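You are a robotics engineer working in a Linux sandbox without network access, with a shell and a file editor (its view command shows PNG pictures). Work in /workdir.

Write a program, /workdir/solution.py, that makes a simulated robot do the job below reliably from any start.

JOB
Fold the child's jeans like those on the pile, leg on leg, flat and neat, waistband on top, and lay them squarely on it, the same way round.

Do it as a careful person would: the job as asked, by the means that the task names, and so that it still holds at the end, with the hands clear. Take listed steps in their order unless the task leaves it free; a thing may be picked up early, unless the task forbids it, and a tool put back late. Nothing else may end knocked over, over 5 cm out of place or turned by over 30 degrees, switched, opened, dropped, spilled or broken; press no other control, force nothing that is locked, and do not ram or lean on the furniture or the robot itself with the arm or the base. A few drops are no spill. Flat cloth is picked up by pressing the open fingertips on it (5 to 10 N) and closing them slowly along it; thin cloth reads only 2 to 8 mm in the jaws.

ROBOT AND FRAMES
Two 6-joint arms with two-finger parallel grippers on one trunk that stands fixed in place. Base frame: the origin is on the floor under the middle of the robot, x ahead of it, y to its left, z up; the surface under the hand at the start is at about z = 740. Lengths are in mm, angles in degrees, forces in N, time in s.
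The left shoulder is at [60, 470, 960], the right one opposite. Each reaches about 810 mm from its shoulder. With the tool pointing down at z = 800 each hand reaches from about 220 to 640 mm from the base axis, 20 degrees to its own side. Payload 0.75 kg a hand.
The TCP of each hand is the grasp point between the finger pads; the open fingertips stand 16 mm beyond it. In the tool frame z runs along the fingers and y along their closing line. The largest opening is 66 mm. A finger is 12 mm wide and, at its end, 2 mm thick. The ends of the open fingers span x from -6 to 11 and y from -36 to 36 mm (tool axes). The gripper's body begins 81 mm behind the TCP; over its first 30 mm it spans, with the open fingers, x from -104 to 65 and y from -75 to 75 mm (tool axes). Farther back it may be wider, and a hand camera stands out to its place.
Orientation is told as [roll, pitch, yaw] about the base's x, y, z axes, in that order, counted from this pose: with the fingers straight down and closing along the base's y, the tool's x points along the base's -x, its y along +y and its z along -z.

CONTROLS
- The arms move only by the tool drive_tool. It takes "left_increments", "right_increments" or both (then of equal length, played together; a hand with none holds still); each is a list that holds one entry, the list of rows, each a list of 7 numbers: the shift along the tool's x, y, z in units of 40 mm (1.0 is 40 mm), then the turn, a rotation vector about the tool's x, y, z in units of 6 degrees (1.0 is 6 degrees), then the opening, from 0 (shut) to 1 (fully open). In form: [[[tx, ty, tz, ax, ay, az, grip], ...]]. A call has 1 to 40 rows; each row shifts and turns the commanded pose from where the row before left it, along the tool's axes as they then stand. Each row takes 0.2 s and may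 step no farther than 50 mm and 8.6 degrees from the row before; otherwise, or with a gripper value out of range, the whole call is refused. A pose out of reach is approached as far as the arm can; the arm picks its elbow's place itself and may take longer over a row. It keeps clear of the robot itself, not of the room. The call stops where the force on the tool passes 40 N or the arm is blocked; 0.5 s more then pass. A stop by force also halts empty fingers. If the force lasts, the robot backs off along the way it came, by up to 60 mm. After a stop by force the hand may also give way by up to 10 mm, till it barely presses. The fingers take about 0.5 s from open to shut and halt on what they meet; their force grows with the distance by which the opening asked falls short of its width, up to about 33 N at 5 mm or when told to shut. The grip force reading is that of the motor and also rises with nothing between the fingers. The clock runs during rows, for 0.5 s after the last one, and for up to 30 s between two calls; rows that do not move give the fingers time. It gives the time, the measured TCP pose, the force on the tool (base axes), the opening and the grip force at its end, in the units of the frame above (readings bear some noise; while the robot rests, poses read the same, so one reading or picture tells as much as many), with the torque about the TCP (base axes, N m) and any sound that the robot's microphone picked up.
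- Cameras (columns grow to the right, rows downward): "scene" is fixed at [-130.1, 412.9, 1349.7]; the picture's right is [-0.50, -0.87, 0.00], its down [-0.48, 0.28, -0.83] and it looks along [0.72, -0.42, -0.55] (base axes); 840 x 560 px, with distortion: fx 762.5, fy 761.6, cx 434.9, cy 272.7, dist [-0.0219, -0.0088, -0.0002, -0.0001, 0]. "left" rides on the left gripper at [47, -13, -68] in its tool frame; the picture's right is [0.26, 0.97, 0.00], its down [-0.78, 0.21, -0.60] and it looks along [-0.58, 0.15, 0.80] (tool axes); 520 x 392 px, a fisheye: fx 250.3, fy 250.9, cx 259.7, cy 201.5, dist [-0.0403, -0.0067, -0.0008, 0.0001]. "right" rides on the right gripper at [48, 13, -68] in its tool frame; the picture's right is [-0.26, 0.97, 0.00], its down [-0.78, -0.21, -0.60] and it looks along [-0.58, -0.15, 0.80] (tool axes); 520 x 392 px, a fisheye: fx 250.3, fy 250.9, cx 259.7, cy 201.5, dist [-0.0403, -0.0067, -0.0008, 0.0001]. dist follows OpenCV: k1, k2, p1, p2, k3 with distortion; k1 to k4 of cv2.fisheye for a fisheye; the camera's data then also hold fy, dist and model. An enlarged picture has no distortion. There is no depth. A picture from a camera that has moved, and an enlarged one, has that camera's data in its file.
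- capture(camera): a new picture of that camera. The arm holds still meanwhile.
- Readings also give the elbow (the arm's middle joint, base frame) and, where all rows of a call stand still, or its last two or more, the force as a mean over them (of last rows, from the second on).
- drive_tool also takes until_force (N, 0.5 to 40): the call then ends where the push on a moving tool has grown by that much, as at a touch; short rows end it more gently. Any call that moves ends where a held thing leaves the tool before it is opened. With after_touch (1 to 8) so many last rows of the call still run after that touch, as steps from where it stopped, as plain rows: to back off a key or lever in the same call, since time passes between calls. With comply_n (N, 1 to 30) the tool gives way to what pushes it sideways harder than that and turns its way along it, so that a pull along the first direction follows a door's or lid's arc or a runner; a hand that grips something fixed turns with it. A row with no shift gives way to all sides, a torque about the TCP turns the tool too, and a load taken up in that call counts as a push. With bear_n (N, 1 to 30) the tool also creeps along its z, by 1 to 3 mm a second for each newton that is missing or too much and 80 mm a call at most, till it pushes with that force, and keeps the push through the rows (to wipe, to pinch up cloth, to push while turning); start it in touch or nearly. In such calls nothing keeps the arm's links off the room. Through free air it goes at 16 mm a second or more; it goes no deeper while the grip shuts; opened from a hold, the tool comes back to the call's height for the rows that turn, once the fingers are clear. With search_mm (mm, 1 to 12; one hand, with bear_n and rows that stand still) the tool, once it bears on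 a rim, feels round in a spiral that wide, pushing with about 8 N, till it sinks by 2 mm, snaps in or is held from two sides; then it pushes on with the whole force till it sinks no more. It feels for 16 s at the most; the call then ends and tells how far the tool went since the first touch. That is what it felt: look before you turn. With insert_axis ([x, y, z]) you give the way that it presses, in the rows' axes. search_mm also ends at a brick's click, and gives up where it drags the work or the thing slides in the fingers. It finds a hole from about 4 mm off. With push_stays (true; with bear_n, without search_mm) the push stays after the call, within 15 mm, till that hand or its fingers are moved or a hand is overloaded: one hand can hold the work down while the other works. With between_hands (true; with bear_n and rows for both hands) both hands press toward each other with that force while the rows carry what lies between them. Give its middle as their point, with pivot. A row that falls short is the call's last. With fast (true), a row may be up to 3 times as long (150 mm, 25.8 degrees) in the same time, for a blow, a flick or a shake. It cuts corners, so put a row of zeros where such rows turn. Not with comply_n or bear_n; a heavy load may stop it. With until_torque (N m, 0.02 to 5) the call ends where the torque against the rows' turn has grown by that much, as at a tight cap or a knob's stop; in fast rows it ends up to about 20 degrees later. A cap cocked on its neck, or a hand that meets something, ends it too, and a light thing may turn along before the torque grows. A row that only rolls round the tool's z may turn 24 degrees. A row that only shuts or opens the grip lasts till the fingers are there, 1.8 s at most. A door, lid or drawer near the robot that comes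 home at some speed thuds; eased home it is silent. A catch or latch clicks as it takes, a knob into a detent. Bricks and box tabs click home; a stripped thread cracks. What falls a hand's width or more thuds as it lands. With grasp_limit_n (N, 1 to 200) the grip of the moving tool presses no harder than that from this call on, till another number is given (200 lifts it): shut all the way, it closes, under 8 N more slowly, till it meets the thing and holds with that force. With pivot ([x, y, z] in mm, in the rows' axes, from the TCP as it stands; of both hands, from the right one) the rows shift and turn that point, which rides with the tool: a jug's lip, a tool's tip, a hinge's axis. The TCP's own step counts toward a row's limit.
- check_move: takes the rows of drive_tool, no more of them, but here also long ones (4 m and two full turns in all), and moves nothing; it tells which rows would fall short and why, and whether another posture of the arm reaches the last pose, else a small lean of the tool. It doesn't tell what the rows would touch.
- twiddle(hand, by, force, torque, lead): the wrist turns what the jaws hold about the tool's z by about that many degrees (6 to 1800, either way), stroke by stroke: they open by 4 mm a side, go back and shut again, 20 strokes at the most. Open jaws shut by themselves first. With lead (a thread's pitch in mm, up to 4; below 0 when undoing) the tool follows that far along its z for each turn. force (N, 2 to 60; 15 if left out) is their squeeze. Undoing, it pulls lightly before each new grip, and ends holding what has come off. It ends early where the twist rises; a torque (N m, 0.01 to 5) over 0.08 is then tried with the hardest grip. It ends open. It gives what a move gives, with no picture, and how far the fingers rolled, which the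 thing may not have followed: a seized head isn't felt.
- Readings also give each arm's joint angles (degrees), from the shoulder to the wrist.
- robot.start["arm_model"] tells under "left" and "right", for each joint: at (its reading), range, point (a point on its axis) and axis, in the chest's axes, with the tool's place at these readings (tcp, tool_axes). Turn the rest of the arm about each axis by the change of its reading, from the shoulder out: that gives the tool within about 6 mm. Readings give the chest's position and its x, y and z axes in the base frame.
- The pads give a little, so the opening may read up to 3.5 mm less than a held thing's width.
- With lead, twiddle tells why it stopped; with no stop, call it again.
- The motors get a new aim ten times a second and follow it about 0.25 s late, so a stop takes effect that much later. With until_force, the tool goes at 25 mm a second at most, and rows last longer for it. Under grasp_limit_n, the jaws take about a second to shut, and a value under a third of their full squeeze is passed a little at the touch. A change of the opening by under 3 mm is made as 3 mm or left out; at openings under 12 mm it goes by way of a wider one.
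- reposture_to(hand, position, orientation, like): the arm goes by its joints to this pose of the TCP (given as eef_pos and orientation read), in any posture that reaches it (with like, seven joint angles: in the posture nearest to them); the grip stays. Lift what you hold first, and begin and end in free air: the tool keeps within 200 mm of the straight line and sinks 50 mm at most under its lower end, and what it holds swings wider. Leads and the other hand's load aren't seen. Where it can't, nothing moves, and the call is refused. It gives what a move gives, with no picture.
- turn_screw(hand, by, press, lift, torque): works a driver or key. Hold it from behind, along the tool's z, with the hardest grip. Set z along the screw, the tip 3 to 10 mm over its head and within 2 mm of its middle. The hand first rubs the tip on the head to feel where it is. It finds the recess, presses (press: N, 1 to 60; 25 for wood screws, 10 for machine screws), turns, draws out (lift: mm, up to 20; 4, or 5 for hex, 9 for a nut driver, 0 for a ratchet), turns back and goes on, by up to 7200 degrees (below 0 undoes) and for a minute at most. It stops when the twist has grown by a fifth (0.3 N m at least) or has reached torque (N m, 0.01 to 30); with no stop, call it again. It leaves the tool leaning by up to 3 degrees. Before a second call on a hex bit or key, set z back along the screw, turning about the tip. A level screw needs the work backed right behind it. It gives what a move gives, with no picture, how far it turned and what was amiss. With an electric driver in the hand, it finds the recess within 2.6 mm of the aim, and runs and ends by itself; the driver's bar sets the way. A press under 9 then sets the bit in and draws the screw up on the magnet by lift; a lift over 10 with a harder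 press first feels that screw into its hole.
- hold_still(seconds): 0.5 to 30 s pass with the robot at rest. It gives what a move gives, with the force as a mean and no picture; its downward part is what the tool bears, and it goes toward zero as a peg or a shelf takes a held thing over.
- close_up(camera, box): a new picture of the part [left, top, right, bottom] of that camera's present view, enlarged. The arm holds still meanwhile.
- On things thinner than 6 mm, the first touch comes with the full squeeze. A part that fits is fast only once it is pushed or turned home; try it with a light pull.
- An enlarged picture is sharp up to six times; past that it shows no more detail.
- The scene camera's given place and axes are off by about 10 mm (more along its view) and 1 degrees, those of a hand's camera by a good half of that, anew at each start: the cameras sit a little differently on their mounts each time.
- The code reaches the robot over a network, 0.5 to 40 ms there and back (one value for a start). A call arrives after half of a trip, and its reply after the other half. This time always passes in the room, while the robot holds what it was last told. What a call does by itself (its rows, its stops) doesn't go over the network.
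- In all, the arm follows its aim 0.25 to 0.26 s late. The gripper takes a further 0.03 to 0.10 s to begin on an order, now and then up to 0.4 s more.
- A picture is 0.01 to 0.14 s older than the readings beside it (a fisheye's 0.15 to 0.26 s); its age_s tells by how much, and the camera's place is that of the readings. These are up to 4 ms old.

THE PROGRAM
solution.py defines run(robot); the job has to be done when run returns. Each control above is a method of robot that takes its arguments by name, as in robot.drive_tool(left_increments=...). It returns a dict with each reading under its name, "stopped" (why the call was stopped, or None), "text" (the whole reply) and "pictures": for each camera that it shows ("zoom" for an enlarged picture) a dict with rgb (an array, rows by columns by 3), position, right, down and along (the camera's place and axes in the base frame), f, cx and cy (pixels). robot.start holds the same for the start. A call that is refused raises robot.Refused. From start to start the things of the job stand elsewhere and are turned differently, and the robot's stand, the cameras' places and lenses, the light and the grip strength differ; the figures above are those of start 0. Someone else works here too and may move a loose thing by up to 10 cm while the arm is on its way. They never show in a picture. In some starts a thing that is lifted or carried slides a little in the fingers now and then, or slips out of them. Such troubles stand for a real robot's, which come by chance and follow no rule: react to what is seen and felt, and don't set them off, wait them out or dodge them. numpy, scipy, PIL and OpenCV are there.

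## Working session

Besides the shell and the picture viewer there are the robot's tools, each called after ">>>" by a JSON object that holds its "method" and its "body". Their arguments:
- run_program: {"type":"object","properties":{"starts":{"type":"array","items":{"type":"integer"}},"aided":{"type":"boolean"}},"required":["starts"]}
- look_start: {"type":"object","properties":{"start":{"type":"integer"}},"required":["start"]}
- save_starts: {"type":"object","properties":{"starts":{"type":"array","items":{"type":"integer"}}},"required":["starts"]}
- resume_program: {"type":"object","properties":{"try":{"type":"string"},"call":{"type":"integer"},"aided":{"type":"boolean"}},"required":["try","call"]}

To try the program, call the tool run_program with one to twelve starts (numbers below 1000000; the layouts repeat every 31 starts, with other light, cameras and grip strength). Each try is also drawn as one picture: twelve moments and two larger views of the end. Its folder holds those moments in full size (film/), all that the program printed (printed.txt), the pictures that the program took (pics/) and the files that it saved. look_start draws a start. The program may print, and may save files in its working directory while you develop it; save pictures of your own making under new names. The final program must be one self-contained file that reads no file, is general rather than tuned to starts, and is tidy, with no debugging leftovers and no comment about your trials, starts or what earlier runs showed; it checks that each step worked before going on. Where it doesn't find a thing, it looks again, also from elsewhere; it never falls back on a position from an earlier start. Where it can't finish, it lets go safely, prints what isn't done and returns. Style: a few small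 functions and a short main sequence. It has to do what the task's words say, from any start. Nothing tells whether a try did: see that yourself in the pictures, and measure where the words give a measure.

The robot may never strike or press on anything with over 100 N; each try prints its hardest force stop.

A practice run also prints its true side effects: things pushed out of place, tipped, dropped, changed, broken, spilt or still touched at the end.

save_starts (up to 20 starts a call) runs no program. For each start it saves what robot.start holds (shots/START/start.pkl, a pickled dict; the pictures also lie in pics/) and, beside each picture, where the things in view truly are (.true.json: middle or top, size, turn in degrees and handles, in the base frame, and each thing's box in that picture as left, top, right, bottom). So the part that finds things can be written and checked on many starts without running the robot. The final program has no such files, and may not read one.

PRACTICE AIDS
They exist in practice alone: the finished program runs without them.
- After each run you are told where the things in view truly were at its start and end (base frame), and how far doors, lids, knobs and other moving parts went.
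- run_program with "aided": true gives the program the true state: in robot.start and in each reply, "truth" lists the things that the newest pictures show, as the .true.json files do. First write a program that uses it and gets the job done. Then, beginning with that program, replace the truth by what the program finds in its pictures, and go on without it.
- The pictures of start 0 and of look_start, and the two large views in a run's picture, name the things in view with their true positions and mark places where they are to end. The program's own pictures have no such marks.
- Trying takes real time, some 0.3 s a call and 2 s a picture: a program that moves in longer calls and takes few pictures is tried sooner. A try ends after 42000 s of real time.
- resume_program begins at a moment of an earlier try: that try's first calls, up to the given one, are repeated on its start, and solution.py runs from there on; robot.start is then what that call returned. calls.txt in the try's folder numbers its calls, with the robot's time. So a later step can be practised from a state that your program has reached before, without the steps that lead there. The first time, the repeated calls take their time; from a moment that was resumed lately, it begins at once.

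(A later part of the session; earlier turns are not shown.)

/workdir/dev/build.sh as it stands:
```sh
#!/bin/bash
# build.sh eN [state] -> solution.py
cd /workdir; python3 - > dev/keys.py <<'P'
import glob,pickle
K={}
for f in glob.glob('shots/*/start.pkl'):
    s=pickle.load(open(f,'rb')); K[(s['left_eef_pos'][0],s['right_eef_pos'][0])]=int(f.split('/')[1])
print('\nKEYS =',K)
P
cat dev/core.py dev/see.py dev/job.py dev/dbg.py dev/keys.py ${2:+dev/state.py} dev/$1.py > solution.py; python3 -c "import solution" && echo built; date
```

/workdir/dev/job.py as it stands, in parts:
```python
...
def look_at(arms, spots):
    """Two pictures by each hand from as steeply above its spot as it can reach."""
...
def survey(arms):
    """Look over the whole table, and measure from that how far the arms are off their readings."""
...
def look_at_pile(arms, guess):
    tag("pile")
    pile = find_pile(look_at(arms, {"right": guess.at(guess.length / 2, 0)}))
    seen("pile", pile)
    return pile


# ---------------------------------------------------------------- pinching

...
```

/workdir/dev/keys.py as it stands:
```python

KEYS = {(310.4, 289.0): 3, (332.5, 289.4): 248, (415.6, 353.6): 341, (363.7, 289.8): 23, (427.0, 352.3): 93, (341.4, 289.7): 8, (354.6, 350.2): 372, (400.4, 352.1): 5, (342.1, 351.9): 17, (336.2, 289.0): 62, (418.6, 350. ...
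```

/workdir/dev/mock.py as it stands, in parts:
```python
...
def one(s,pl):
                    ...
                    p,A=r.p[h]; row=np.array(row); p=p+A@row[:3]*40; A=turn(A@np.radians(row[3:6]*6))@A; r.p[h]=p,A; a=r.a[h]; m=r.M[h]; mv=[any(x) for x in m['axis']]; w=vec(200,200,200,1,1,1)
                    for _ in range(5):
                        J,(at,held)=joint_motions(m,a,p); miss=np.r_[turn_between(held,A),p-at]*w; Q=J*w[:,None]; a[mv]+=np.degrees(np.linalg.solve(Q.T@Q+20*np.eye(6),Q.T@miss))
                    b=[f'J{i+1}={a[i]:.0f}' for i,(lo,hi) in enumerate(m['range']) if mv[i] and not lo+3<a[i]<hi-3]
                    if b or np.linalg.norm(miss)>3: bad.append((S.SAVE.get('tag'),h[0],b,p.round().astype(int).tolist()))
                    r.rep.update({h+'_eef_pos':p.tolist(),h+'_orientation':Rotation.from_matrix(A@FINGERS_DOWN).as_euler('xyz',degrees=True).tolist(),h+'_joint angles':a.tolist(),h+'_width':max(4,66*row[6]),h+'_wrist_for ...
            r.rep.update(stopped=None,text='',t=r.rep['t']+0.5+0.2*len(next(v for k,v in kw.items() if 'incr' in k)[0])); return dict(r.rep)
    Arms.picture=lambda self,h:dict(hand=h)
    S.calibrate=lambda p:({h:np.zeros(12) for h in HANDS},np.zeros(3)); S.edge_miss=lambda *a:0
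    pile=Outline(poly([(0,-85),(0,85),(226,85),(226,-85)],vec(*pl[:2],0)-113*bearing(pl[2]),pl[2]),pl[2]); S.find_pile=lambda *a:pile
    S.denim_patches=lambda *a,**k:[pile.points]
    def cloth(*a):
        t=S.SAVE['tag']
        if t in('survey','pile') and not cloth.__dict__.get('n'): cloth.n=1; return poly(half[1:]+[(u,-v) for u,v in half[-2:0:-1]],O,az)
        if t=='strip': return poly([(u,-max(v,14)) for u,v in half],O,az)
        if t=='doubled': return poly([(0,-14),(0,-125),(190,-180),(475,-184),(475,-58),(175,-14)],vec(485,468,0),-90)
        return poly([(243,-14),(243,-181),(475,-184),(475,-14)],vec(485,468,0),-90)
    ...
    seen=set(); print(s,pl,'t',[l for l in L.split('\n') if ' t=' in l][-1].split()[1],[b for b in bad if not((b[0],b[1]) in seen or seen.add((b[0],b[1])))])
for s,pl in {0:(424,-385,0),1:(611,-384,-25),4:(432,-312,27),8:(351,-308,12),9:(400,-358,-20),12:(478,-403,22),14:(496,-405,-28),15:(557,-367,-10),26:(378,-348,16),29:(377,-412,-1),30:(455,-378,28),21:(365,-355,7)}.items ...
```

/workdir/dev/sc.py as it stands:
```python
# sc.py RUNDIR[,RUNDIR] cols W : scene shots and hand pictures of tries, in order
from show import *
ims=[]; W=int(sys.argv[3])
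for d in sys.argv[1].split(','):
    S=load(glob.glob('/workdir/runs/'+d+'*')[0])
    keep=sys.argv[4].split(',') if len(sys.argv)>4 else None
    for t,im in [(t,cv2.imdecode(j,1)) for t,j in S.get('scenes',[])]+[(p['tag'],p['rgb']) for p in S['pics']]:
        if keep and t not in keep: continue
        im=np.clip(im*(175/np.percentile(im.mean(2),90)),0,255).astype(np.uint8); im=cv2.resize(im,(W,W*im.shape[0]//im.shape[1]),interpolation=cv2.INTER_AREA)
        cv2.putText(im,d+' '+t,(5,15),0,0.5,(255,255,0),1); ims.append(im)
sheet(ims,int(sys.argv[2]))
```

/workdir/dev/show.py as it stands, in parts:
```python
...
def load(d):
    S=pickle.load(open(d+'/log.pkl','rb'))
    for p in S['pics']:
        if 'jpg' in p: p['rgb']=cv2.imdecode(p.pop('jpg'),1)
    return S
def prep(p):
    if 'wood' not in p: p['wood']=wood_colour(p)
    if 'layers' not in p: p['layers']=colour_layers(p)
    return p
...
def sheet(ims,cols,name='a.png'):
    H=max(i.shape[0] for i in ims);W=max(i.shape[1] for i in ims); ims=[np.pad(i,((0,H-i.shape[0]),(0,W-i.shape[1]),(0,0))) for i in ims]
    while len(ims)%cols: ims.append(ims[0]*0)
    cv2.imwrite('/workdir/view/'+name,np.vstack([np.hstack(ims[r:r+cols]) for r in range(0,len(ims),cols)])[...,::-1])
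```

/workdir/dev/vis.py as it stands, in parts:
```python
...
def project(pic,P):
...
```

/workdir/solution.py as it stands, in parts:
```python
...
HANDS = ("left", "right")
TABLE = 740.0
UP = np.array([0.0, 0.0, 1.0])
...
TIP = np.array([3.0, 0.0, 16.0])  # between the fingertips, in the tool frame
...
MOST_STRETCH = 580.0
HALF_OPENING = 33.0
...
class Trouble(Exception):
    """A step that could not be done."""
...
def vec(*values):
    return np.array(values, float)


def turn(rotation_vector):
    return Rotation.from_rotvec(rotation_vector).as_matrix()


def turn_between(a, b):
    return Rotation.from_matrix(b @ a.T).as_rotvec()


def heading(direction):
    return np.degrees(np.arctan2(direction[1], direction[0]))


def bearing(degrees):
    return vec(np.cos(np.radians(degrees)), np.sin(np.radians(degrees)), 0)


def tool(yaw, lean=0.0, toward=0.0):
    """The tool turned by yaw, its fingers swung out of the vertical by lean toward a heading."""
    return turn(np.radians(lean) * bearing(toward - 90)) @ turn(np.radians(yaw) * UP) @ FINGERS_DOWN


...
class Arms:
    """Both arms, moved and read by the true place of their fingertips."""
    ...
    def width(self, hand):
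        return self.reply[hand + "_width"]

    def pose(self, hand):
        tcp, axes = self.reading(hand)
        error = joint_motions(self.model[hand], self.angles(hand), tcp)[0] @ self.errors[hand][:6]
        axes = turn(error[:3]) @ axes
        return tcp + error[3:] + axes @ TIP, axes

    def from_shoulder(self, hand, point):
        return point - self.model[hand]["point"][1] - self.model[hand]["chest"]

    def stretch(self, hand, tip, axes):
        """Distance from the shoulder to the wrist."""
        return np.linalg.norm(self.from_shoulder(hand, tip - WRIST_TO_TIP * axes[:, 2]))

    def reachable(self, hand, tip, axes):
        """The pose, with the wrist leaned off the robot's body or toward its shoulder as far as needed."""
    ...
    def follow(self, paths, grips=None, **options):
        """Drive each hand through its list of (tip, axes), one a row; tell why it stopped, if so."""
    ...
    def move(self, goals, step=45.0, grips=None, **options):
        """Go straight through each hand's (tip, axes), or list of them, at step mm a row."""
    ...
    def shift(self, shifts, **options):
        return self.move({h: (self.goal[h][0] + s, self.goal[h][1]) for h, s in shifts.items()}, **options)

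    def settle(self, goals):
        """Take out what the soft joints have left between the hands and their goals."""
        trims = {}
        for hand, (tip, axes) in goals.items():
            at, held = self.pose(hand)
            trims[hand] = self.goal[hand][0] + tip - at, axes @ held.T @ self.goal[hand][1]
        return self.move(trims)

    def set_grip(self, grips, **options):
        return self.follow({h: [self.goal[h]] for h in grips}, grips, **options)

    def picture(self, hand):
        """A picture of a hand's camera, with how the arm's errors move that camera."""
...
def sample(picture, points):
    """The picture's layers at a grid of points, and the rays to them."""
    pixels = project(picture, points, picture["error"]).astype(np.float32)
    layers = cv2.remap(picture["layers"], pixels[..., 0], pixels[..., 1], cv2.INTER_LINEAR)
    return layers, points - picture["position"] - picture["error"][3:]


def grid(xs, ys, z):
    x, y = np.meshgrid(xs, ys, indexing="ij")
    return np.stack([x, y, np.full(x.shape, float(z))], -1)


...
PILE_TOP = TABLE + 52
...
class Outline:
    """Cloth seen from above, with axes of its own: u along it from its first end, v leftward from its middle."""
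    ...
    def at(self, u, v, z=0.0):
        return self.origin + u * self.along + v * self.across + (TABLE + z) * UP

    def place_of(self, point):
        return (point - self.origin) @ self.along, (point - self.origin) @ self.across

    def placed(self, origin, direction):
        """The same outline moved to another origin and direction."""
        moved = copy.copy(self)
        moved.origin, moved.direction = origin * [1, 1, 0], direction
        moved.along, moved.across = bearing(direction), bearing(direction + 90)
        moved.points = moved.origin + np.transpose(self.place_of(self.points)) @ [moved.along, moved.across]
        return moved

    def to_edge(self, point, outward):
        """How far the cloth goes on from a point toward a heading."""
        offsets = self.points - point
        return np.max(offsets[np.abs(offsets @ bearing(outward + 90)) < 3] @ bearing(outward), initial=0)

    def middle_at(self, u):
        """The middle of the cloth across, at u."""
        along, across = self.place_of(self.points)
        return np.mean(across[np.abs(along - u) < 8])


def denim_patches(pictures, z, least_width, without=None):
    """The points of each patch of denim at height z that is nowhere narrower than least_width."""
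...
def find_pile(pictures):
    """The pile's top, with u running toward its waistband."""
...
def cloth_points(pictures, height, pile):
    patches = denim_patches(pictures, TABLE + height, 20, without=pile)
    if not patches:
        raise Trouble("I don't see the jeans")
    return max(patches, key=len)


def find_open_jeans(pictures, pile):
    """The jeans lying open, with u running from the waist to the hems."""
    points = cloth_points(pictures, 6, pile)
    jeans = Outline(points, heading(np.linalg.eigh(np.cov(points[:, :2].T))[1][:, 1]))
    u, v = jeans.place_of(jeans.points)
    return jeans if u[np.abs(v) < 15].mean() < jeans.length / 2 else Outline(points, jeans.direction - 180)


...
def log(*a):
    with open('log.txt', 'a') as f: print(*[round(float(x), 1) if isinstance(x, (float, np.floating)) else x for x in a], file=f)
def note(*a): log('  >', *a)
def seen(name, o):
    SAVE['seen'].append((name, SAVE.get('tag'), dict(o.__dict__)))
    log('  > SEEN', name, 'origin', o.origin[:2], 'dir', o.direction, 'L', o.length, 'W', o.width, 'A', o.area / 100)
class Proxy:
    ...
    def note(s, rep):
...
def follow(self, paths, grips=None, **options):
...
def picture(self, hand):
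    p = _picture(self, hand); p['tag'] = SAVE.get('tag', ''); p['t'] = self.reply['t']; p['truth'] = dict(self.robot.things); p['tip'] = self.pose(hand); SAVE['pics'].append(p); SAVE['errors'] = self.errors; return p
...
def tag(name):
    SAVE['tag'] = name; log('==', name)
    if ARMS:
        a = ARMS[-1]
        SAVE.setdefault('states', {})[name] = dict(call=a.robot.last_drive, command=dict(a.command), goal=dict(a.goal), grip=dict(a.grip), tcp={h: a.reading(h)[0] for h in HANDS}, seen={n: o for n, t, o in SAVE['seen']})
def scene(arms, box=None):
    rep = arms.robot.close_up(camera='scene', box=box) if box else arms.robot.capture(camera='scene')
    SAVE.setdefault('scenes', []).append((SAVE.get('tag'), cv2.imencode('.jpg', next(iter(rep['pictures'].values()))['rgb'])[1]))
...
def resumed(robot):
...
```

View /workdir/view/a.png

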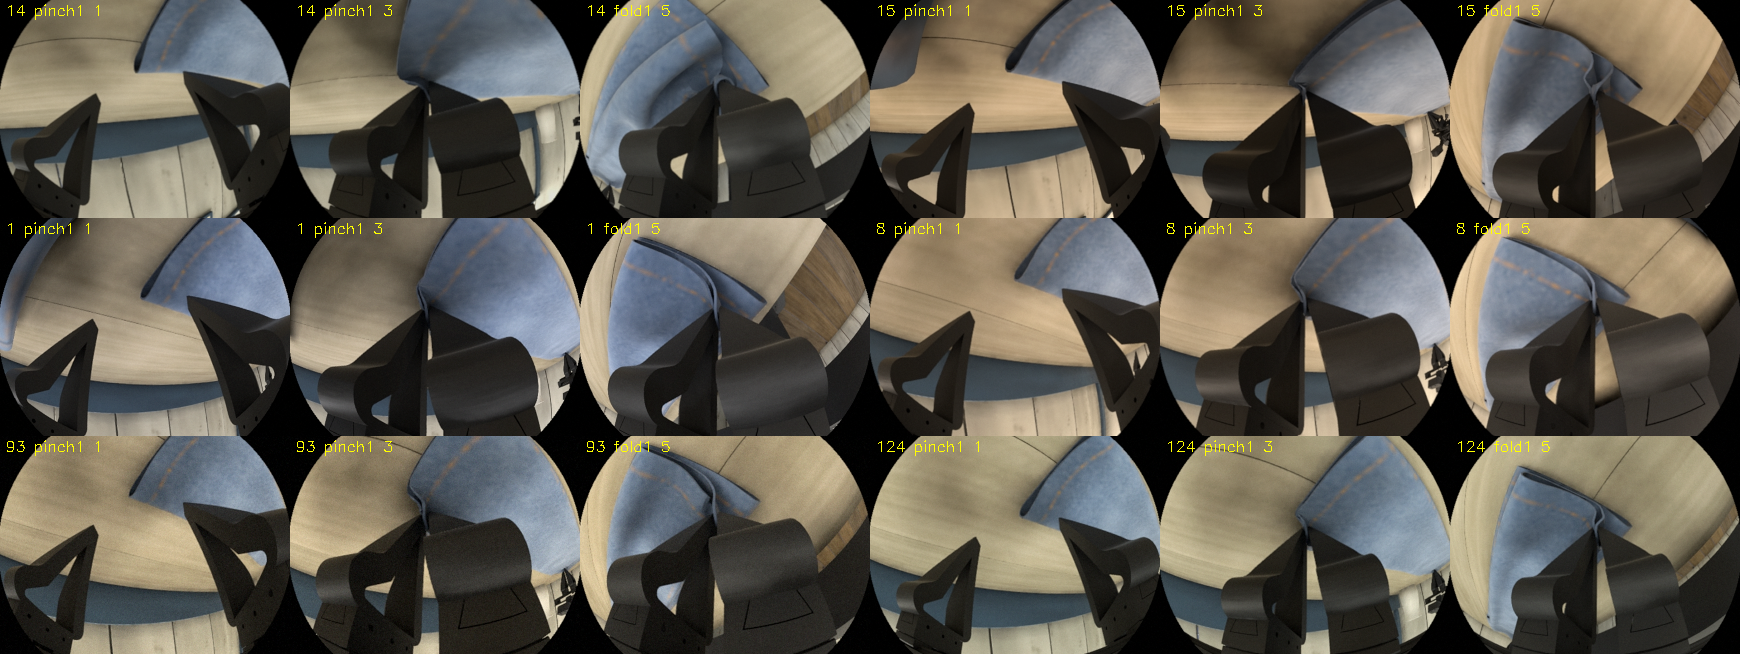

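```bash
cd /workdir/dev; cat > far.py <<'E'
import sys; sys.path.insert(0,'/workdir')
import solution as S, pickle, json, glob
from solution import *
for s in range(31):
    start=pickle.load(open(f'/workdir/shots/{s}/start.pkl','rb'))
    T=[t for f in glob.glob(f'/workdir/shots/{s}/pics/*.true.json') for t in json.load(open(f))['things']]
    K=np.array([t for t in T if t['name']=='small jeans'][0]['own_corners'])*[1,1,0]; O=(K[2]+K[3])/2; az=heading((K[0]+K[1])/2-O)
    P=[(t['centre'],t['yaw']) for t in T if t['name']=='folded jeans' and t['centre'][2]>770]
    class R: pass
    r=R(); r.start=start; arms=Arms(r); U,V=bearing(az),bearing(az+90); out=[]
    for hand,spot,slants in(('left',O+90*U+130*V,(18,30,45)),('right',O+618*U+168*V,(-45,-52,-60))):
        for sl in slants:
            o=az+90+sl; tip=spot+(TABLE+5)*UP+33*bearing(o); away=arms.from_shoulder(hand,tip); yaw=o-90*np.sign(away@bearing(o-90))
            out.append(next((l for l in range(0,70) if arms.stretch(hand,tip,tool(yaw,l,yaw))<585),99))
    print(s,'waist',O[:2].astype(int),'az',int(az),'lean L',out[:3],'R',out[3:],'strip waist',(O-62*V)[:2].astype(int),'hem',(O+644*U-135*V)[:2].astype(int),'pile',P[:1])
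E
python3 far.py
```

```text
0 waist [442 431] az -88 lean L [0, 0, 0] R [18, 16, 15] strip waist [380 430] hem [ 322 -215] pile [([424.0, -385.0, 779.0], -90.0)]
1 waist [487 430] az -92 lean L [9, 5, 2] R [18, 16, 14] strip waist [425 432] hem [ 327 -208] pile [([611.0, -384.0, 779.0], -115.0)]
2 waist [425 461] az -91 lean L [0, 0, 0] R [8, 7, 6] strip waist [363 462] hem [ 275 -179] pile []
3 waist [392 469] az -81 lean L [0, 0, 0] R [41, 36, 33] strip waist [330 459] hem [ 358 -187] pile [([396.0, -327.0, 779.0], -87.0)]
4 waist [478 491] az -95 lean L [0, 0, 0] R [12, 11, 9] strip waist [416 497] hem [ 282 -136] pile [([432.0, -312.0, 779.0], -63.0)]
5 waist [422 444] az -91 lean L [0, 0, 0] R [4, 3, 2] strip waist [360 445] hem [ 268 -195] pile [([465.0, -382.0, 779.0], -114.0)]
6 waist [371 432] az -87 lean L [0, 0, 0] R [2, 1, 0] strip waist [309 429] hem [ 259 -216] pile [([412.0, -351.0, 779.0], -79.0)]
7 waist [360 415] az -80 lean L [0, 0, 0] R [25, 22, 20] strip waist [298 404] hem [ 334 -242] pile [([403.0, -388.0, 779.0], -63.0)]
8 waist [362 500] az -83 lean L [0, 0, 0] R [26, 24, 22] strip waist [300 492] hem [ 305 -155] pile [([351.0, -308.0, 779.0], -78.0)]
9 waist [407 399] az -87 lean L [0, 0, 0] R [8, 6, 5] strip waist [345 396] hem [ 296 -249] pile [([400.0, -358.0, 779.0], -110.0)]
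10 waist [434 454] az -85 lean L [0, 0, 0] R [34, 30, 28] strip waist [372 449] hem [ 355 -198] pile []
11 waist [539 399] az -94 lean L [99, 33, 21] R [23, 21, 19] strip waist [477 403] hem [ 359 -233] pile []
12 waist [451 455] az -97 lean L [0, 0, 0] R [0, 0, 0] strip waist [390 463] hem [ 232 -165] pile [([478.0, -403.0, 779.0], -68.0)]
13 waist [490 444] az -88 lean L [11, 6, 3] R [37, 33, 30] strip waist [428 442] hem [ 374 -203] pile []
14 waist [483 452] az -86 lean L [7, 3, 1] R [48, 43, 39] strip waist [421 448] hem [ 393 -199] pile []
15 waist [593 416] az -96 lean L [99, 99, 46] R [31, 29, 26] strip waist [531 423] hem [ 384 -208] pile []
16 waist [356 418] az -80 lean L [0, 0, 0] R [25, 22, 19] strip waist [294 407] hem [ 333 -239] pile [([479.0, -337.0, 779.0], -91.0)]
17 waist [454 435] az -90 lean L [0, 0, 0] R [16, 14, 13] strip waist [392 435] hem [ 316 -208] pile []
18 waist [455 422] az -97 lean L [0, 0, 0] R [0, 0, 0] strip waist [393 430] hem [ 240 -199] pile []
19 waist [447 411] az -91 lean L [0, 0, 0] R [8, 7, 5] strip waist [385 412] hem [ 297 -229] pile []
20 waist [461 471] az -84 lean L [0, 0, 0] R [49, 43, 39] strip waist [399 465] hem [ 384 -182] pile [([458.0, -351.0, 779.0], -78.0)]
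21 waist [400 504] az -88 lean L [0, 0, 0] R [16, 14, 13] strip waist [338 502] hem [ 278 -142] pile [([365.0, -355.0, 779.0], -83.0)]
22 waist [393 427] az -85 lean L [0, 0, 0] R [15, 13, 12] strip waist [331 422] hem [ 307 -224] pile [([505.0, -383.0, 779.0], -106.0)]
23 waist [363 436] az -87 lean L [0, 0, 0] R [2, 1, 0] strip waist [301 433] hem [ 257 -213] pile []
24 waist [495 453] az -98 lean L [9, 4, 1] R [3, 2, 1] strip waist [434 461] hem [ 270 -165] pile []
25 waist [351 398] az -85 lean L [0, 0, 0] R [0, 0, 0] strip waist [289 393] hem [ 264 -254] pile []
26 waist [372 389] az -90 lean L [0, 0, 0] R [0, 0, 0] strip waist [310 389] hem [ 235 -254] pile [([378.0, -348.0, 780.0], -74.0)]
27 waist [439 463] az -96 lean L [0, 0, 0] R [0, 0, 0] strip waist [377 470] hem [ 236 -162] pile []
28 waist [373 419] az -89 lean L [0, 0, 0] R [0, 0, 0] strip waist [311 418] hem [ 245 -226] pile [([440.0, -350.0, 779.0], -83.0)]
29 waist [436 422] az -85 lean L [0, 0, 0] R [27, 24, 22] strip waist [374 417] hem [ 349 -230] pile [([377.0, -412.0, 779.0], -91.0)]
30 waist [433 405] az -92 lean L [0, 0, 0] R [0, 0, 0] strip waist [371 407] hem [ 269 -232] pile [([455.0, -378.0, 779.0], -62.0)]
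```

```bash
cd /workdir/dev; cp job.py job_e11.py; python3 - <<'E'
s=open('job.py').read()
head=s[:s.index('# ---------------------------------------------------------------- pinching')]
body='''# ---------------------------------------------------------------- gripping

def edge_miss(picture, edge, outward):
    """How far beyond the expected point a close picture shows the cloth's edge."""
    out, side, _ = np.moveaxis(grid(np.arange(-22, 23), np.arange(-3, 4), 0), -1, 0)
    points = edge + out[..., None] * bearing(outward) + side[..., None] * bearing(outward + 90)
    layers = sample(picture, points)[0]
    miss = np.sum((layers[..., 0].mean(axis=1) > 0.5) | (layers[..., 2].mean(axis=1) < 0.5)) - 22.5
    note("edge miss", miss)
    if abs(miss) > 20:
        raise Trouble("the jeans aren't where I saw them")
    return miss


def touch_down(arms, aims, force):
    """Lower each hand over its aim, step by step, till a fingertip presses on the table."""
    for step in range(12):
        shifts = {}
        for hand, aim in aims.items():
            tip, axes = arms.pose(hand)
            height = tip[2] - HALF_OPENING * abs(axes[2, 1]) - TABLE
            if step == 0 or height > 12 or arms.reply[hand + "_wrist_force"][2] < force:
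                shifts[hand] = (aim - tip) * [1, 1, 0] * (step == 0) - max(height - 5, 2.5) * UP
        if not shifts:
            return
        if arms.shift(shifts, step=10):
            break
    raise Trouble("the fingers don't get down to the table")


def pinch_pose(arms, hand, spot, outward):
    """The open hand with its inner fingertip on a spot, leaning sideways as far as reach needs; None if it can't."""
    tip = spot + HALF_OPENING * bearing(outward)
    away = arms.from_shoulder(hand, tip)
    yaw = outward - 90 * np.sign(away @ bearing(outward - 90))
    yaw = (yaw + 180) % 360 - 180
    for lean in range(0, 43):
        if arms.stretch(hand, tip, tool(yaw, lean, yaw)) < MOST_STRETCH + 3:
            return tip, tool(yaw, lean, yaw)
    return None


def pinch(arms, cloth, spots):
    """Pinch the cloth's edge at each hand's (spot, outward heading); return where the inner fingertips held it."""
    hover = {h: pinch_pose(arms, h, spot + 32 * UP, outward) for h, (spot, outward) in spots.items()}
    if any(pose is None for pose in hover.values()):
        raise Trouble("the jeans are out of reach")
    arms.move({h: [(tip + 50 * UP, axes), (tip, axes)] for h, (tip, axes) in hover.items()})
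    arms.settle(hover)
    aims = {}
    for hand, (spot, outward) in spots.items():
        edge = spot + cloth.to_edge(spot, outward) * bearing(outward) + 6 * UP
        aims[hand] = hover[hand][0] + edge_miss(arms.picture(hand), edge, outward) * bearing(outward)
    touch_down(arms, aims, C["force1"])
    held = {h: arms.pose(h)[0] - HALF_OPENING * bearing(outward) for h, (_, outward) in spots.items()}
    paths = {h: [(arms.goal[h][0] - inward * bearing(outward), arms.goal[h][1]) for inward in np.linspace(12, 45, 11)]
             for h, (_, outward) in spots.items()}
    arms.follow(paths, {h: 0.0 for h in spots}, grasp_limit_n=C["squeeze1"])
    [arms.picture(h) for h in spots]
    if any(arms.width(h) < 1 for h in spots):
        raise Trouble("the fingers caught no cloth")
    return held


def scooping(hand, direction, lean):
    """The tool pointing toward a heading, one finger above the other."""
    return tool(direction + (90 if hand == "left" else -90), lean, direction)


def scoop(arms, hand, edge, inward, depth):
    """Slide the lower finger so far under the cloth's edge and shut; return the fingertips' offset from the edge."""
    axes, ahead = scooping(hand, inward, C["lean"]), bearing(inward)
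    above = HALF_OPENING * axes[:, 1] * np.sign(axes[2, 1])
    ready = edge - 14 * ahead + above + 22 * UP, axes
    arms.move({hand: [(ready[0] + 90 * UP, scooping(hand, inward, 35)), (ready[0] + 40 * UP, axes), ready]})
    arms.settle({hand: ready})
    beside = 10 * axes[:, 0]
    edge = edge - edge_miss(arms.picture(hand), edge + beside + 3 * UP, inward + 180) * ahead
    touch_down(arms, {hand: edge - C["before"] * ahead + above}, C["force2"])
    arms.picture(hand)
    tip, axes = arms.goal[hand]
    gap = (edge + above - arms.pose(hand)[0]) @ ahead + 8
    note("gap", gap - 8)
    way = [(tip + gap * ahead + C["rise"][0] * UP, axes), (tip + (gap + depth) * ahead + C["rise"][1] * UP, axes)]
    arms.move({hand: way}, step=7)
    arms.picture(hand)
    arms.set_grip({hand: 0.0}, grasp_limit_n=C["squeeze2"])
    arms.picture(hand)
    note(hand, "scooped", arms.pose(hand)[0] - edge, "w", arms.width(hand))
    return (arms.pose(hand)[0] - edge) * [1, 1, 0]


def let_go(arms, hands):
    arms.set_grip({h: 1.0 for h in hands})
    arms.move({h: arms.reachable(h, arms.goal[h][0] + 90 * UP, arms.goal[h][1]) for h in hands}, step=30)


# ---------------------------------------------------------------- folding

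def fold_leg_on_leg(arms, jeans):
    """Take the far leg by its hip and its hem's corner and turn it over onto the near one."""
    across = jeans.direction + 90
    hip = jeans.at(C["hip_u"], jeans.to_edge(jeans.at(C["hip_u"], 0), across) - C["hip_depth"])
    corner = jeans.at(*jeans.place_of(jeans.points[np.argmax(jeans.points @ bearing(across - 45))]))
    corner -= C["corner_depth"] * bearing(across - 45)
    spots, slants = {}, {}
    for hand, spot, choices in (("left", hip, range(18, 70, 5)), ("right", corner, range(-45, -75, -5))):
        slants[hand] = next((s for s in choices if pinch_pose(arms, hand, spot + 32 * UP, across + s)), choices[0])
        spots[hand] = spot, across + slants[hand]
    tag("pinch1")
    held = pinch(arms, jeans, spots)
    tag("fold1")
    paths = {h: [] for h in HANDS}
    for hand in HANDS:
        (u, v), axes = jeans.place_of(held[hand]), arms.goal[hand][1]
        upright = turn_between(axes, tool(heading(axes[:, 1]) - 90)) * C["upright"]
        note(hand, "held", u, v, "slant", slants[hand], "lean", np.degrees(np.arccos(-axes[2, 2])))
        for share in np.arange(1, 17) / 16:
            side, rise = np.cos(np.pi * share), np.sin(np.pi * share)
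            if hand == "left":
                tip = jeans.at(u + 8 * rise, v * side, 0.92 * v * rise + 6 + 19 * share ** 2)
            else:
                tip = jeans.at(u - 8 * rise, v * side, np.interp(side, [-1, -0.45, 0, 0.55, 0.9, 1], C["hem_z"]))
            swing = -2 * slants[hand] * np.clip((share - 0.15) / 0.65, 0, 1)
            paths[hand].append(arms.reachable(hand, tip, turn(np.radians(swing) * UP) @ turn(upright * min(1, 2 * share)) @ axes))
    arms.follow(paths)
    arms.settle({h: path[-1] for h, path in paths.items()})
    [arms.picture(h) for h in HANDS]
    let_go(arms, HANDS)


def look_at_strip(arms, before, pile):
    tag("strip")
    pictures = look_at(arms, {"left": before.at(0.2 * before.length, -80), "right": before.at(0.8 * before.length, -110)})
    strip = Outline(cloth_points(pictures, 12, pile), before.direction, guide=0, skip=0.35)
    seen("strip", strip)
    return strip


def end_of(cloth, u, outward):
    """The middle of the cloth's edge at its first or last end."""
    inside = cloth.at(u, cloth.middle_at(abs(u - 25))) - 60 * bearing(outward)
    return inside + cloth.to_edge(inside, outward) * bearing(outward)


def room_behind(strip, pile):
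    """How far the strip has to be drawn for a hand to fit between its hems and the pile."""
    u, v = strip.place_of(pile.points)
    return max(0, strip.length + 175 - np.min(u[np.abs(v - strip.middle_at(strip.length - 25)) < 125], initial=1e4))


def take_by_both_ends(arms, strip, pile):
    """Take the waist, draw the hems clear of the pile and take them; return the strip and the (u, v) held."""
    tag("waist")
    edge = end_of(strip, 0, strip.direction + 180)
    places = {"left": strip.place_of(edge + scoop(arms, "left", edge, strip.direction, C["waist_depth"]))}
    strip = strip.placed(strip.origin - room_behind(strip, pile) * strip.along, strip.direction)
    arms.move({"left": (strip.at(*places["left"], 30), scooping("left", strip.direction, 40))}, step=20)
    tag("hem")
    edge = end_of(strip, strip.length, strip.direction)
    slant = np.clip(C["slant"][0] * (C["slant"][1] - edge[0]), 0, 35)
    places["right"] = strip.place_of(edge + scoop(arms, "right", edge, strip.direction + 180 + slant, C["hem_depth"]))
    note("held", places["left"], places["right"], "slant", slant)
    return strip, places


def turn_over(arms, hand, end, height):
    """Carry what a hand holds in an arc to a point, bringing the tool upright, and let go there."""
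    start, axes = arms.goal[hand]
    upright = turn_between(axes, tool(heading(axes[:, 0]) + 180))
    path = []
    for share in np.linspace(0, 1, int(np.linalg.norm(end - start) / 21))[1:]:
        tip = start + (end - start) * (1 - np.cos(np.pi * share)) / 2 + height * np.sin(np.pi * share) * UP
        path.append(arms.reachable(hand, tip, turn(upright * min(1, 2 * share)) @ axes))
    arms.follow({hand: path})
    arms.settle({hand: path[-1]})
    arms.picture(hand)
    let_go(arms, [hand])


def fold_in_thirds(arms, strip, pile):
    """Fold the hems over the knees and the waist over both, into a packet as long as the pile."""
    strip, places = take_by_both_ends(arms, strip, pile)
    (waist_u, waist_v), (hem_u, hem_v) = places["left"], places["right"]
    tag("fold2")
    lane = strip.placed(vec(np.clip(strip.at(0.55 * strip.length, 0)[0], 360, 395), C["lane_y"], 0), -90)
    square = turn(np.radians(lane.direction - strip.direction) * UP)
    raised = turn(np.radians(30) * strip.across * C["raise"]) @ arms.goal["right"][1]
    arms.move({"left": [arms.goal["left"], (lane.at(waist_u, waist_v, 30), square @ arms.goal["left"][1])],
               "right": [(strip.at(hem_u - 10, hem_v, 85), raised), (lane.at(hem_u - 10, hem_v, 85), square @ raised)]}, step=25)
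    crease = 2 * pile.length + C["crease"]
    turn_over(arms, "right", lane.at(2 * crease - hem_u, hem_v + C["hem_in"], C["z2"]), C["H2"])
    tag("doubled")
    pull = lane.at(waist_u, waist_v) - lane.at(0.6 * crease, -10)
    lane = lane.placed(lane.origin + (470 - C["lane_y"]) * pull / np.linalg.norm(pull), -90)
    arms.move({"left": (lane.at(waist_u, waist_v, 30), arms.goal["left"][1])}, step=20)
    pictures = look_at(arms, {"right": lane.at(crease - 80, 0)})
    doubled = Outline(cloth_points(pictures, 14, pile), -90, guide=0, skip=0.45)
    seen("doubled", doubled); note("left tip in doubled", *doubled.place_of(arms.pose("left")[0]), "crease", crease)
    arms.move({"right": (vec(400, -230, 1000), tool(20))})
    tag("fold3")
    side = waist_v + (strip.width - doubled.width) / 2 + C["waist_in"]
    turn_over(arms, "left", doubled.at(doubled.length - waist_u - C["waist_gap"], side, C["z3"]), C["H3"])
    return doubled


# ---------------------------------------------------------------- laying it on the pile

def look_at_packet(arms, doubled, pile):
    tag("packet")
    centre = doubled.at(0.75 * doubled.length, 0)
    arms.move({"left": (vec(centre[0], centre[1] + 230, 970), tool(-90))})
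    packet = Outline(cloth_points(look_at(arms, {"right": centre}), 22, pile), doubled.direction)
    seen("packet", packet)
    tag("packetL"); seen("packetL", Outline(cloth_points([arms.picture("left")], 20, pile), doubled.direction))
    return packet


def scoop_up(arms, packet):
    """Take the packet by its waistband end; return the (u, v) held."""
    tag("scoop")
    inside = packet.at(packet.length - 60, C["scoop_v"])
    edge = inside + packet.to_edge(inside, packet.direction) * packet.along
    place = packet.place_of(edge + scoop(arms, "right", edge, packet.direction + 180, C["packet_depth"]))
    tag("heldL"); seen("heldL", Outline(cloth_points([arms.picture("left")], 20, None), packet.direction))
    note("held", *place)
    return place


def lay_on_pile(arms, packet, place, pile):
    """Let the packet hang from the hand, set its lower end on the pile's near edge and lay it down along the pile."""
    tag("carry")
    (u, v), tip, inward, back = place, arms.pose("right")[0], packet.direction + 180, pile.direction + 180
    top, near = PILE_TOP - TABLE, (pile.length - packet.length) / 2
    way = [(tip + 50 * UP + 20 * packet.along, scooping("right", inward, 50)),
           (tip + 140 * UP + 80 * packet.along, scooping("right", inward, 30)),
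           (tip * [1, 1, 0] + 170 * packet.along + (PILE_TOP + u + 30) * UP, scooping("right", inward + 30, 0)),
           (pile.at(near + C["touch"], v, top + u + 30), scooping("right", back, 0))]
    arms.move({"right": [arms.reachable("right", *pose) for pose in way], "left": [(vec(400, 60, 960), tool(-80, 5, -80))] * 4}, step=28)
    arms.picture("left"); arms.picture("right")
    tag("lay")
    path = [arms.reachable("right", pile.at(near + C["touch"] + (u - C["lay_short"] - C["touch"]) * np.sin(angle), v, top + 28 + (u - 38) * np.cos(angle)),
                           scooping("right", back, C["lay_lean"] * angle / (np.pi / 2))) for angle in np.linspace(0, np.pi / 2, 15)]
    arms.move({"right": path[0]}, step=20)
    arms.picture("left")
    arms.follow({"right": path[1:]})
    arms.settle({"right": path[-1]})
    arms.picture("left"); note("release lean", np.degrees(np.arcsin(-path[-1][1][:, 2] @ pile.along)))
    tag("release")
    arms.shift({"right": 10 * UP}, step=4, grips={"right": 0.6})
    tip = arms.goal["right"][0]
    arms.move({"right": [arms.reachable("right", tip + 45 * pile.along + 30 * UP, scooping("right", back, 25)),
                         arms.reachable("right", tip + 65 * pile.along + 100 * UP, scooping("right", back, 10))]}, step=15)
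    arms.set_grip({"right": 1.0})
    arms.picture("left")
'''
open('job.py','w').write(head+body)
E
cat > cc.py <<'E'

C = dict(hip_u=85, hip_depth=25, corner_depth=29, squeeze1=25, force1=7, upright=0, hem_z=[20, 70, 120, 100, 45, 6],
         lean=59, before=6, force2=6, rise=(1, 4), squeeze2=33, waist_depth=18, hem_depth=16, packet_depth=45, slant=(0.6, 290),
         lane_y=355, crease=22, hem_in=0, H2=60, z2=26, waist_in=0, waist_gap=4, z3=38, H3=135,
         scoop_v=0, touch=0, lay_short=10, lay_lean=45)
C['raise'] = 1
def finish(arms, doubled, pile):
    pile = look_at_pile(arms, pile)
    packet = look_at_packet(arms, doubled, pile)
    lay_on_pile(arms, packet, scoop_up(arms, packet), pile)
    tag('end'); pictures = look_at(arms, {'right': pile.at(pile.length / 2, 0)})
    seen('end', Outline(min(denim_patches(pictures, PILE_TOP + 22, 100), key=lambda p: p[:, 1].mean()), pile.direction))
    tag('side'); arms.picture('left'); scene(arms)
def whole(robot):
    arms = Arms(robot); tag('survey'); pictures = survey(arms)
    pile = look_at_pile(arms, find_pile(pictures[3:4]))
    jeans = find_open_jeans(pictures[:3] + pictures[4:], pile); seen('jeans', jeans)
    fold_leg_on_leg(arms, jeans)
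    strip = look_at_strip(arms, jeans, pile)
    finish(arms, fold_in_thirds(arms, strip, pile), pile)
E
cat > e13.py <<'E'
VAR = {}
def can(arms, hand, poses):
    rows = []; at, held = arms.command[hand]
    for tip, axes in poses:
        tcp = tip - axes @ TIP
        rows.append([*map(float, np.r_[(tcp - at) @ held / 40, np.degrees(turn_between(held, axes)) @ held / 6]), 1.0]); at, held = tcp, axes
    return arms.robot.check_move(**{hand + '_increments': [rows]})['text']
def main(robot):
    arms, things = resumed(robot)
    for hand, y, hs in (('right', -100, (90, 105, 120, 135)), ('left', 400, (-80, -90, -105)), ('left', 500, (-80, -90))):
        for h in hs:
            A = scooping(hand, h, 59); up = 33 * A[:, 1] * np.sign(A[2, 1])
            log(hand, y, h, can(arms, hand, [(vec(350, y, 800) + up, A), (vec(350, y, 735) + up, A), (vec(180, y, 735) + up, A)])[:330].replace('\n', ' '))
    finish(arms, fold_in_thirds(arms, things['strip'], things['pile']), things['pile'])
E
sed -i 's#dev/keys.py ${2#dev/keys.py dev/cc.py ${2#' build.sh
printf 'VAR = {}\nmain = whole\n' > e0.py; ./build.sh e0; sed -i 's/S.edge_miss=lambda \*a:0/S.edge_miss=lambda *a:0; S.scene=lambda *a:0/; s/{0:(424,-385,0),/{20:(458,-351,12),27:(440,-350,7),11:(557,-367,-10),0:(424,-385,0),/' mock.py; python3 mock.py; python3 - <<'E'
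import sys; sys.path.insert(0,'/workdir')
from solution import *
A=scooping('right',90,59); s=bearing(0); print((turn(np.radians(30)*s)@A)[:,2], A[:,2], A[:,0], scooping('left',-90,59)[:,0])
E
```

```text
built
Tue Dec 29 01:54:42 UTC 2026
20 (458, -351, 12) t t=121.5 [('pinch1', 'r', ['J2=67'], [698, -163, 777])]
27 (440, -350, 7) t t=120.3 []
11 (557, -367, -10) t t=120.9 []
0 (424, -385, 0) t t=120.9 []
1 (611, -384, -25) t t=119.5 []
4 (432, -312, 27) t t=121.9 []
8 (351, -308, 12) t t=121.1 []
9 (400, -358, -20) t t=121.7 []
12 (478, -403, 22) t t=121.5 []
14 (496, -405, -28) t t=120.3 [('pinch1', 'r', ['J2=67'], [707, -186, 777])]
15 (557, -367, -10) t t=120.7 [('pinch1', 'l', ['J2=67'], [727, 345, 768])]
26 (378, -348, 16) t t=122.1 []
29 (377, -412, -1) t t=121.3 []
30 (455, -378, 28) t t=121.9 []
21 (365, -355, 7) t t=120.3 []
[ 0.  1. -0.] [ 0.   0.9 -0.5] [-1.  0.  0.] [-1. -0. -0.]
```

```bash
cd /workdir/dev; sed -i "s/C\['raise'\] = 1/C['raise'] = -1/" cc.py; sed -i 's/MOST_STRETCH + 3:/MOST_STRETCH:/' job.py; ./build.sh e0; python3 mock.py | grep -v '\[\]'; ./build.sh e13 s
```

```text
built
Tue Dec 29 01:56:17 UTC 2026
20 (458, -351, 12) t t=120.5 [('pinch1', 'r', ['J2=68'], [696, -164, 759])]
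14 (496, -405, -28) t t=119.5 [('pinch1', 'r', ['J2=68'], [705, -187, 759])]
15 (557, -367, -10) t t=119.7 [('pinch1', 'l', ['J2=68'], [727, 345, 759])]
built
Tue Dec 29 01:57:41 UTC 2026
```

>>> {"method": "resume_program", "body": {"try": "016_start93", "call": 43, "aided": true}}

```text
start 93: the program ran to its end; ended at 63 s after 24 calls; force stops 0; side effects: wash jeans is still touched; picture: runs/018_start93/film.png
truly, at the start (base frame, mm): small jeans middle [449.0, 107.0, 744.0], its own corners (two of the hem, then the upper outer ends) [[270.0, -217.0, 749.0], [645.0, -207.0, 749.0], [568.0, 435.0, 748.0], [317.0, 428.0, 751.0]], the middle of its top edge [441.0, 432.0, 742.0], 100% lying open; pitcher middle [753.0, 510.0, 825.0], turned -99.0 degrees; folded jeans middle [424.0, -385.0, 779.0], turned -90.0 degrees; folded jeans middle [421.0, -388.0, 753.0], turned -93.0 degrees
truly, at the end (base frame, mm): small jeans middle [346.0, 174.0, 748.0], its own corners (two of the hem, then the upper outer ends) [[280.0, -149.0, 748.0], [299.0, -132.0, 762.0], [302.0, 485.0, 775.0], [322.0, 496.0, 755.0]], the middle of its top edge [422.0, 501.0, 761.0], 51% lying open; folded jeans middle [424.0, -385.0, 779.0], turned -90.0 degrees; folded jeans middle [421.0, -388.0, 753.0], turned -93.0 degrees; pitcher middle [753.0, 510.0, 825.0], turned -99.0 degrees
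```

```bash
cd /workdir/dev; cut -c1-400 ../runs/018_start93/log.txt | sed 's/box.*top/top/'; python3 sc.py 018 4 430
```

```text
start None None
      truth own [[267, -215, 749], [288, -199, 763], [309, 414, 767], [326, 429, 748]] top 773.0 neck [434.0, 430.0, 760.0]
      truth pile [424.0, -385.0, 779.0] -90.0
resumed 93 None
  > SEEN pile origin [ 310.  -382.6] dir 0.1 L 227.5 W 170.1 A 371.2
  > SEEN strip origin [356.1 435.4] dir -90.4 L 645.9 W 163.3 A 852.2
right -100 90 right hand would fall short: row 3 (row 3: the arm would meet the robot's body; short by 56.0 mm and 0.0 degrees; no clear posture reaches the last pose from here)
right -100 105 right hand would fall short: row 3 (row 3: the arm would meet the robot's body; short by 38.0 mm and 0.0 degrees; no clear posture reaches the last pose from here)
right -100 120 right hand would fall short: row 3 (row 3: the arm would meet the robot's body; short by 19.0 mm and 0.0 degrees; no clear posture reaches the last pose from here)
right -100 135 right hand would fall short: row 3 (row 3: the arm would meet the robot's body; short by 26.0 mm and 0.0 degrees; no clear posture reaches the last pose from here)
left 400 -80 left hand would fall short: row 3 (row 3: the arm would meet the robot's body; short by 70.0 mm and 0.0 degrees; no clear posture reaches the last pose from here)
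left 400 -90 left hand would fall short: row 3 (row 3: the arm would meet the robot's body; short by 60.0 mm and 0.0 degrees; no clear posture reaches the last pose from here)
left 400 -105 left hand would fall short: row 3 (row 3: the arm would meet the robot's body; short by 42.0 mm and 0.0 degrees; no clear posture reaches the last pose from here)
left 500 -80 left hand would fall short: row 3 (row 3: the arm would meet the robot's body; short by 71.0 mm and 0.0 degrees; no clear posture reaches the last pose from here)
left 500 -90 left hand would fall short: row 3 (row 3: the arm would meet the robot's body; short by 60.0 mm and 0.0 degrees; no clear posture reaches the last pose from here)
== waist
#10 t=50.3 l goal=[374, 427, 790] off=[-3, -3, 5] ang=1 F=[-4, -2, 2] w=66.0
#11 t=51.1 l goal=[376, 430, 785] off=[-1, -3, 2] ang=1 F=[-4, -1, 3] w=66.0
  > edge miss 6.5
#13 t=52.1 l goal=[375, 429, 771] off=[-2, -2, 4] ang=1 F=[-4, -1, 3] w=66.0
#14 t=52.8 l goal=[375, 429, 768] off=[-2, -2, 3] ang=1 F=[-4, 0, 4] w=66.0
#15 t=53.5 l goal=[375, 429, 766] off=[-2, -2, 5] ang=1 F=[-6, -1, 7] w=65.6
  > gap 6.9
      truth own [[267, -215, 748], [288, -199, 763], [309, 414, 766], [330, 428, 746]] top 772.0 neck [433.0, 430.0, 756.0]
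#17 t=55.3 l goal=[374, 396, 770] off=[3, 5, 1] ang=1 F=[4, 5, -1] w=65.7
      truth own [[267, -215, 748], [288, -199, 763], [308, 411, 772], [336, 425, 756]] top 784.0 neck [427.0, 427.0, 766.0]
#19 t=56.5 l goal=[374, 396, 770] off=[1, -1, 1] ang=1 F=[2, 2, 0] w=4.4
  > left scooped [  1.4 -41.2  30.7] w 4.4
      truth own [[280, -151, 748], [299, -134, 762], [300, 483, 774], [321, 494, 754]] top 780.0 neck [421.0, 499.0, 760.0]
#21 t=58.1 l goal=[376, 480, 770] off=[-9, -8, -8] ang=3 F=[-1, -2, -3] w=4.4
== hem
      truth own [[280, -149, 748], [299, -133, 762], [302, 484, 775], [322, 496, 755]] top 781.0 neck [422.0, 501.0, 761.0]
#22 t=61.9 r goal=[322, -114, 790] off=[1, 4, 8] ang=1 F=[0, 1, 1] w=66.0
#23 t=62.6 r goal=[321, -118, 783] off=[2, 6, 7] ang=1 F=[1, 1, 2] w=66.0
  > edge miss 21.5
Traceback (most recent call last):
  File "solution.py", line 817, in run
    main(Proxy(robot))
    ~~~~^^^^^^^^^^^^^^
  File "solution.py", line 876, in main
    finish(arms, fold_in_thirds(arms, things['strip'], things['pile']), things['pile'])
                 ~~~~~~~~~~~~~~^^^^^^^^^^^^^^^^^^^^^^^^^^^^^^^^^^^^^^^
  File "solution.py", line 687, in fold_in_thirds
    strip, places = take_by_both_ends(arms, strip, pile)
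                    ~~~~~~~~~~~~~~~~~^^^^^^^^^^^^^^^^^^^
  File "solution.py", line 666, in take_by_both_ends
    places["right"] = strip.place_of(edge + scoop(arms, "right", edge, strip.direction + 180 + slant, C["hem_depth"]))
                                            ~~~~~^^^^^^^^^^^^^^^^^^^^^^^^^^^^^^^^^^^^^^^^^^^^^^^^^^^^^^^^^^^^^^^^^^^^
  File "solution.py", line 582, in scoop
    edge = edge - edge_miss(arms.picture(hand), edge + beside + 3 * UP, inward + 180) * ahead
                  ~~~~~~~~~^^^^^^^^^^^^^^^^^^^^^^^^^^^^^^^^^^^^^^^^^^^^^^^^^^^^^^^^^^
  File "solution.py", line 515, in edge_miss
    raise Trouble("the jeans aren't where I saw them")
<run_path>.Trouble: the jeans aren't where I saw them
```

View /workdir/view/a.png

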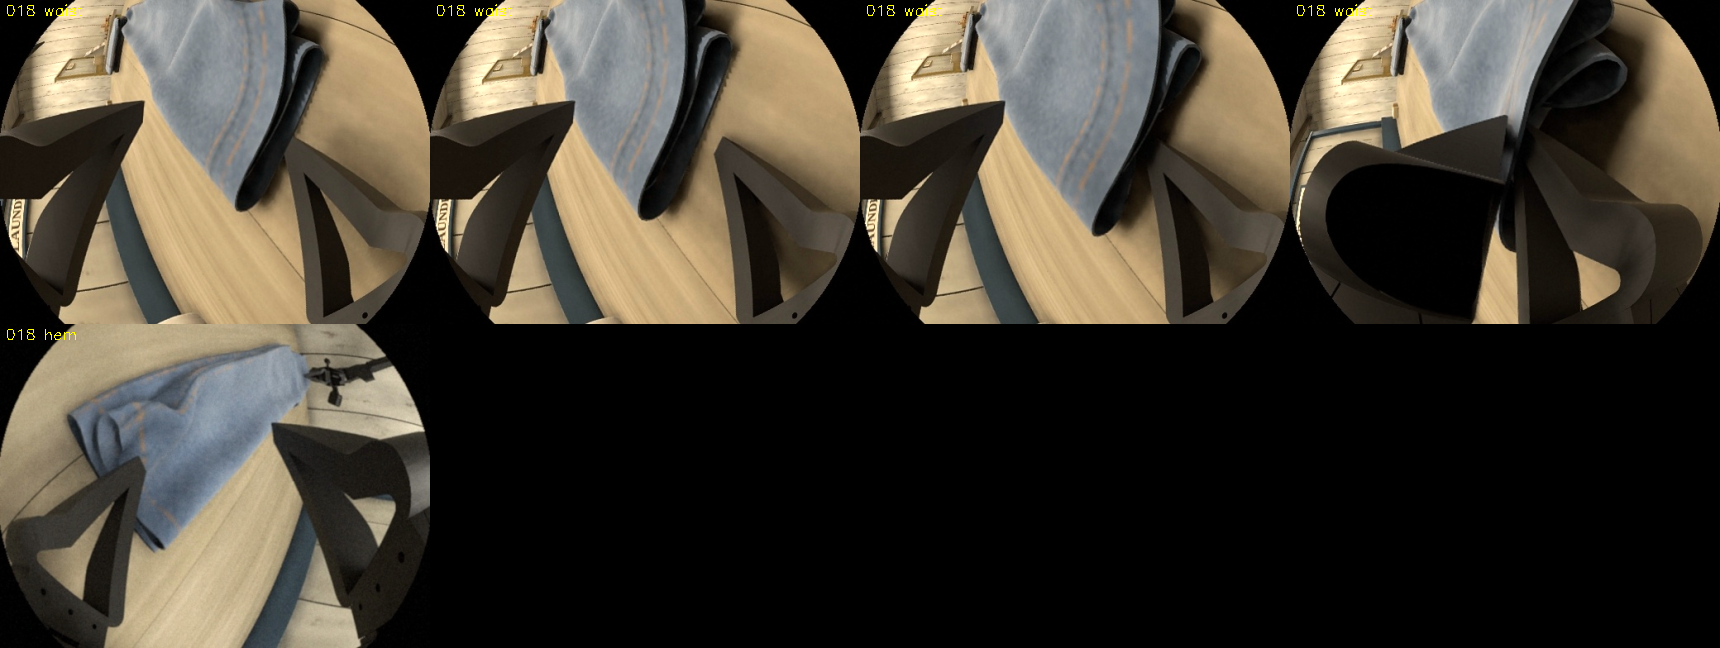

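```bash
cd /workdir/dev; cat > ev.py <<'E'
from show import *
S=load('/workdir/runs/018_start93'); ims=[]
for p,c in ((S['pics'][0],(375,430)),(S['pics'][1],(375,430)),(S['pics'][4],(325,-148))):
    prep(p); B=[c[0]-70,c[0]+70,c[1]-50,c[1]+50]
    P=grid(np.arange(B[1],B[0],-.3),np.arange(B[3],B[2],-.3),742); px=project(p,P,p['error']).astype(np.float32)
    im=cv2.remap(p['rgb'],px[...,0],px[...,1],cv2.INTER_CUBIC); l=sample(p,P)[0]
    m=np.dstack([255*(l[...,2]<.5),0*l[...,0],255*l[...,0]]).astype(np.uint8)
    for a in (im,m):
        for x in range(int(np.ceil(B[0]/10))*10,B[1],10):
            for y in range(int(np.ceil(B[2]/10))*10,B[3],10): cv2.circle(a,(int((B[3]-y)/.3),int((B[1]-x)/.3)),1,(0,255,0),-1)
        for q in p['truth']['small jeans']['own_corners']+[p['truth']['small jeans']['neck']]: cv2.circle(a,(int((B[3]-q[1])/.3),int((B[1]-q[0])/.3)),4,(255,255,0),-1)
        ims.append(a)
    print(p['position']+p['error'][3:],p['tip'][0],p['wood'])
sheet(ims,6)
E
python3 ev.py
```

```text
[338.9 487.6 837.7] [375.5 427.  787.7] [116.9  -0.5]
[336.5 486.8 821.1] [372.9 426.4 770.7] [116.9  -0.5]
[ 285.3 -179.1  847.9] [ 323.1 -112.   789.6] [143.1  -0.3]
```

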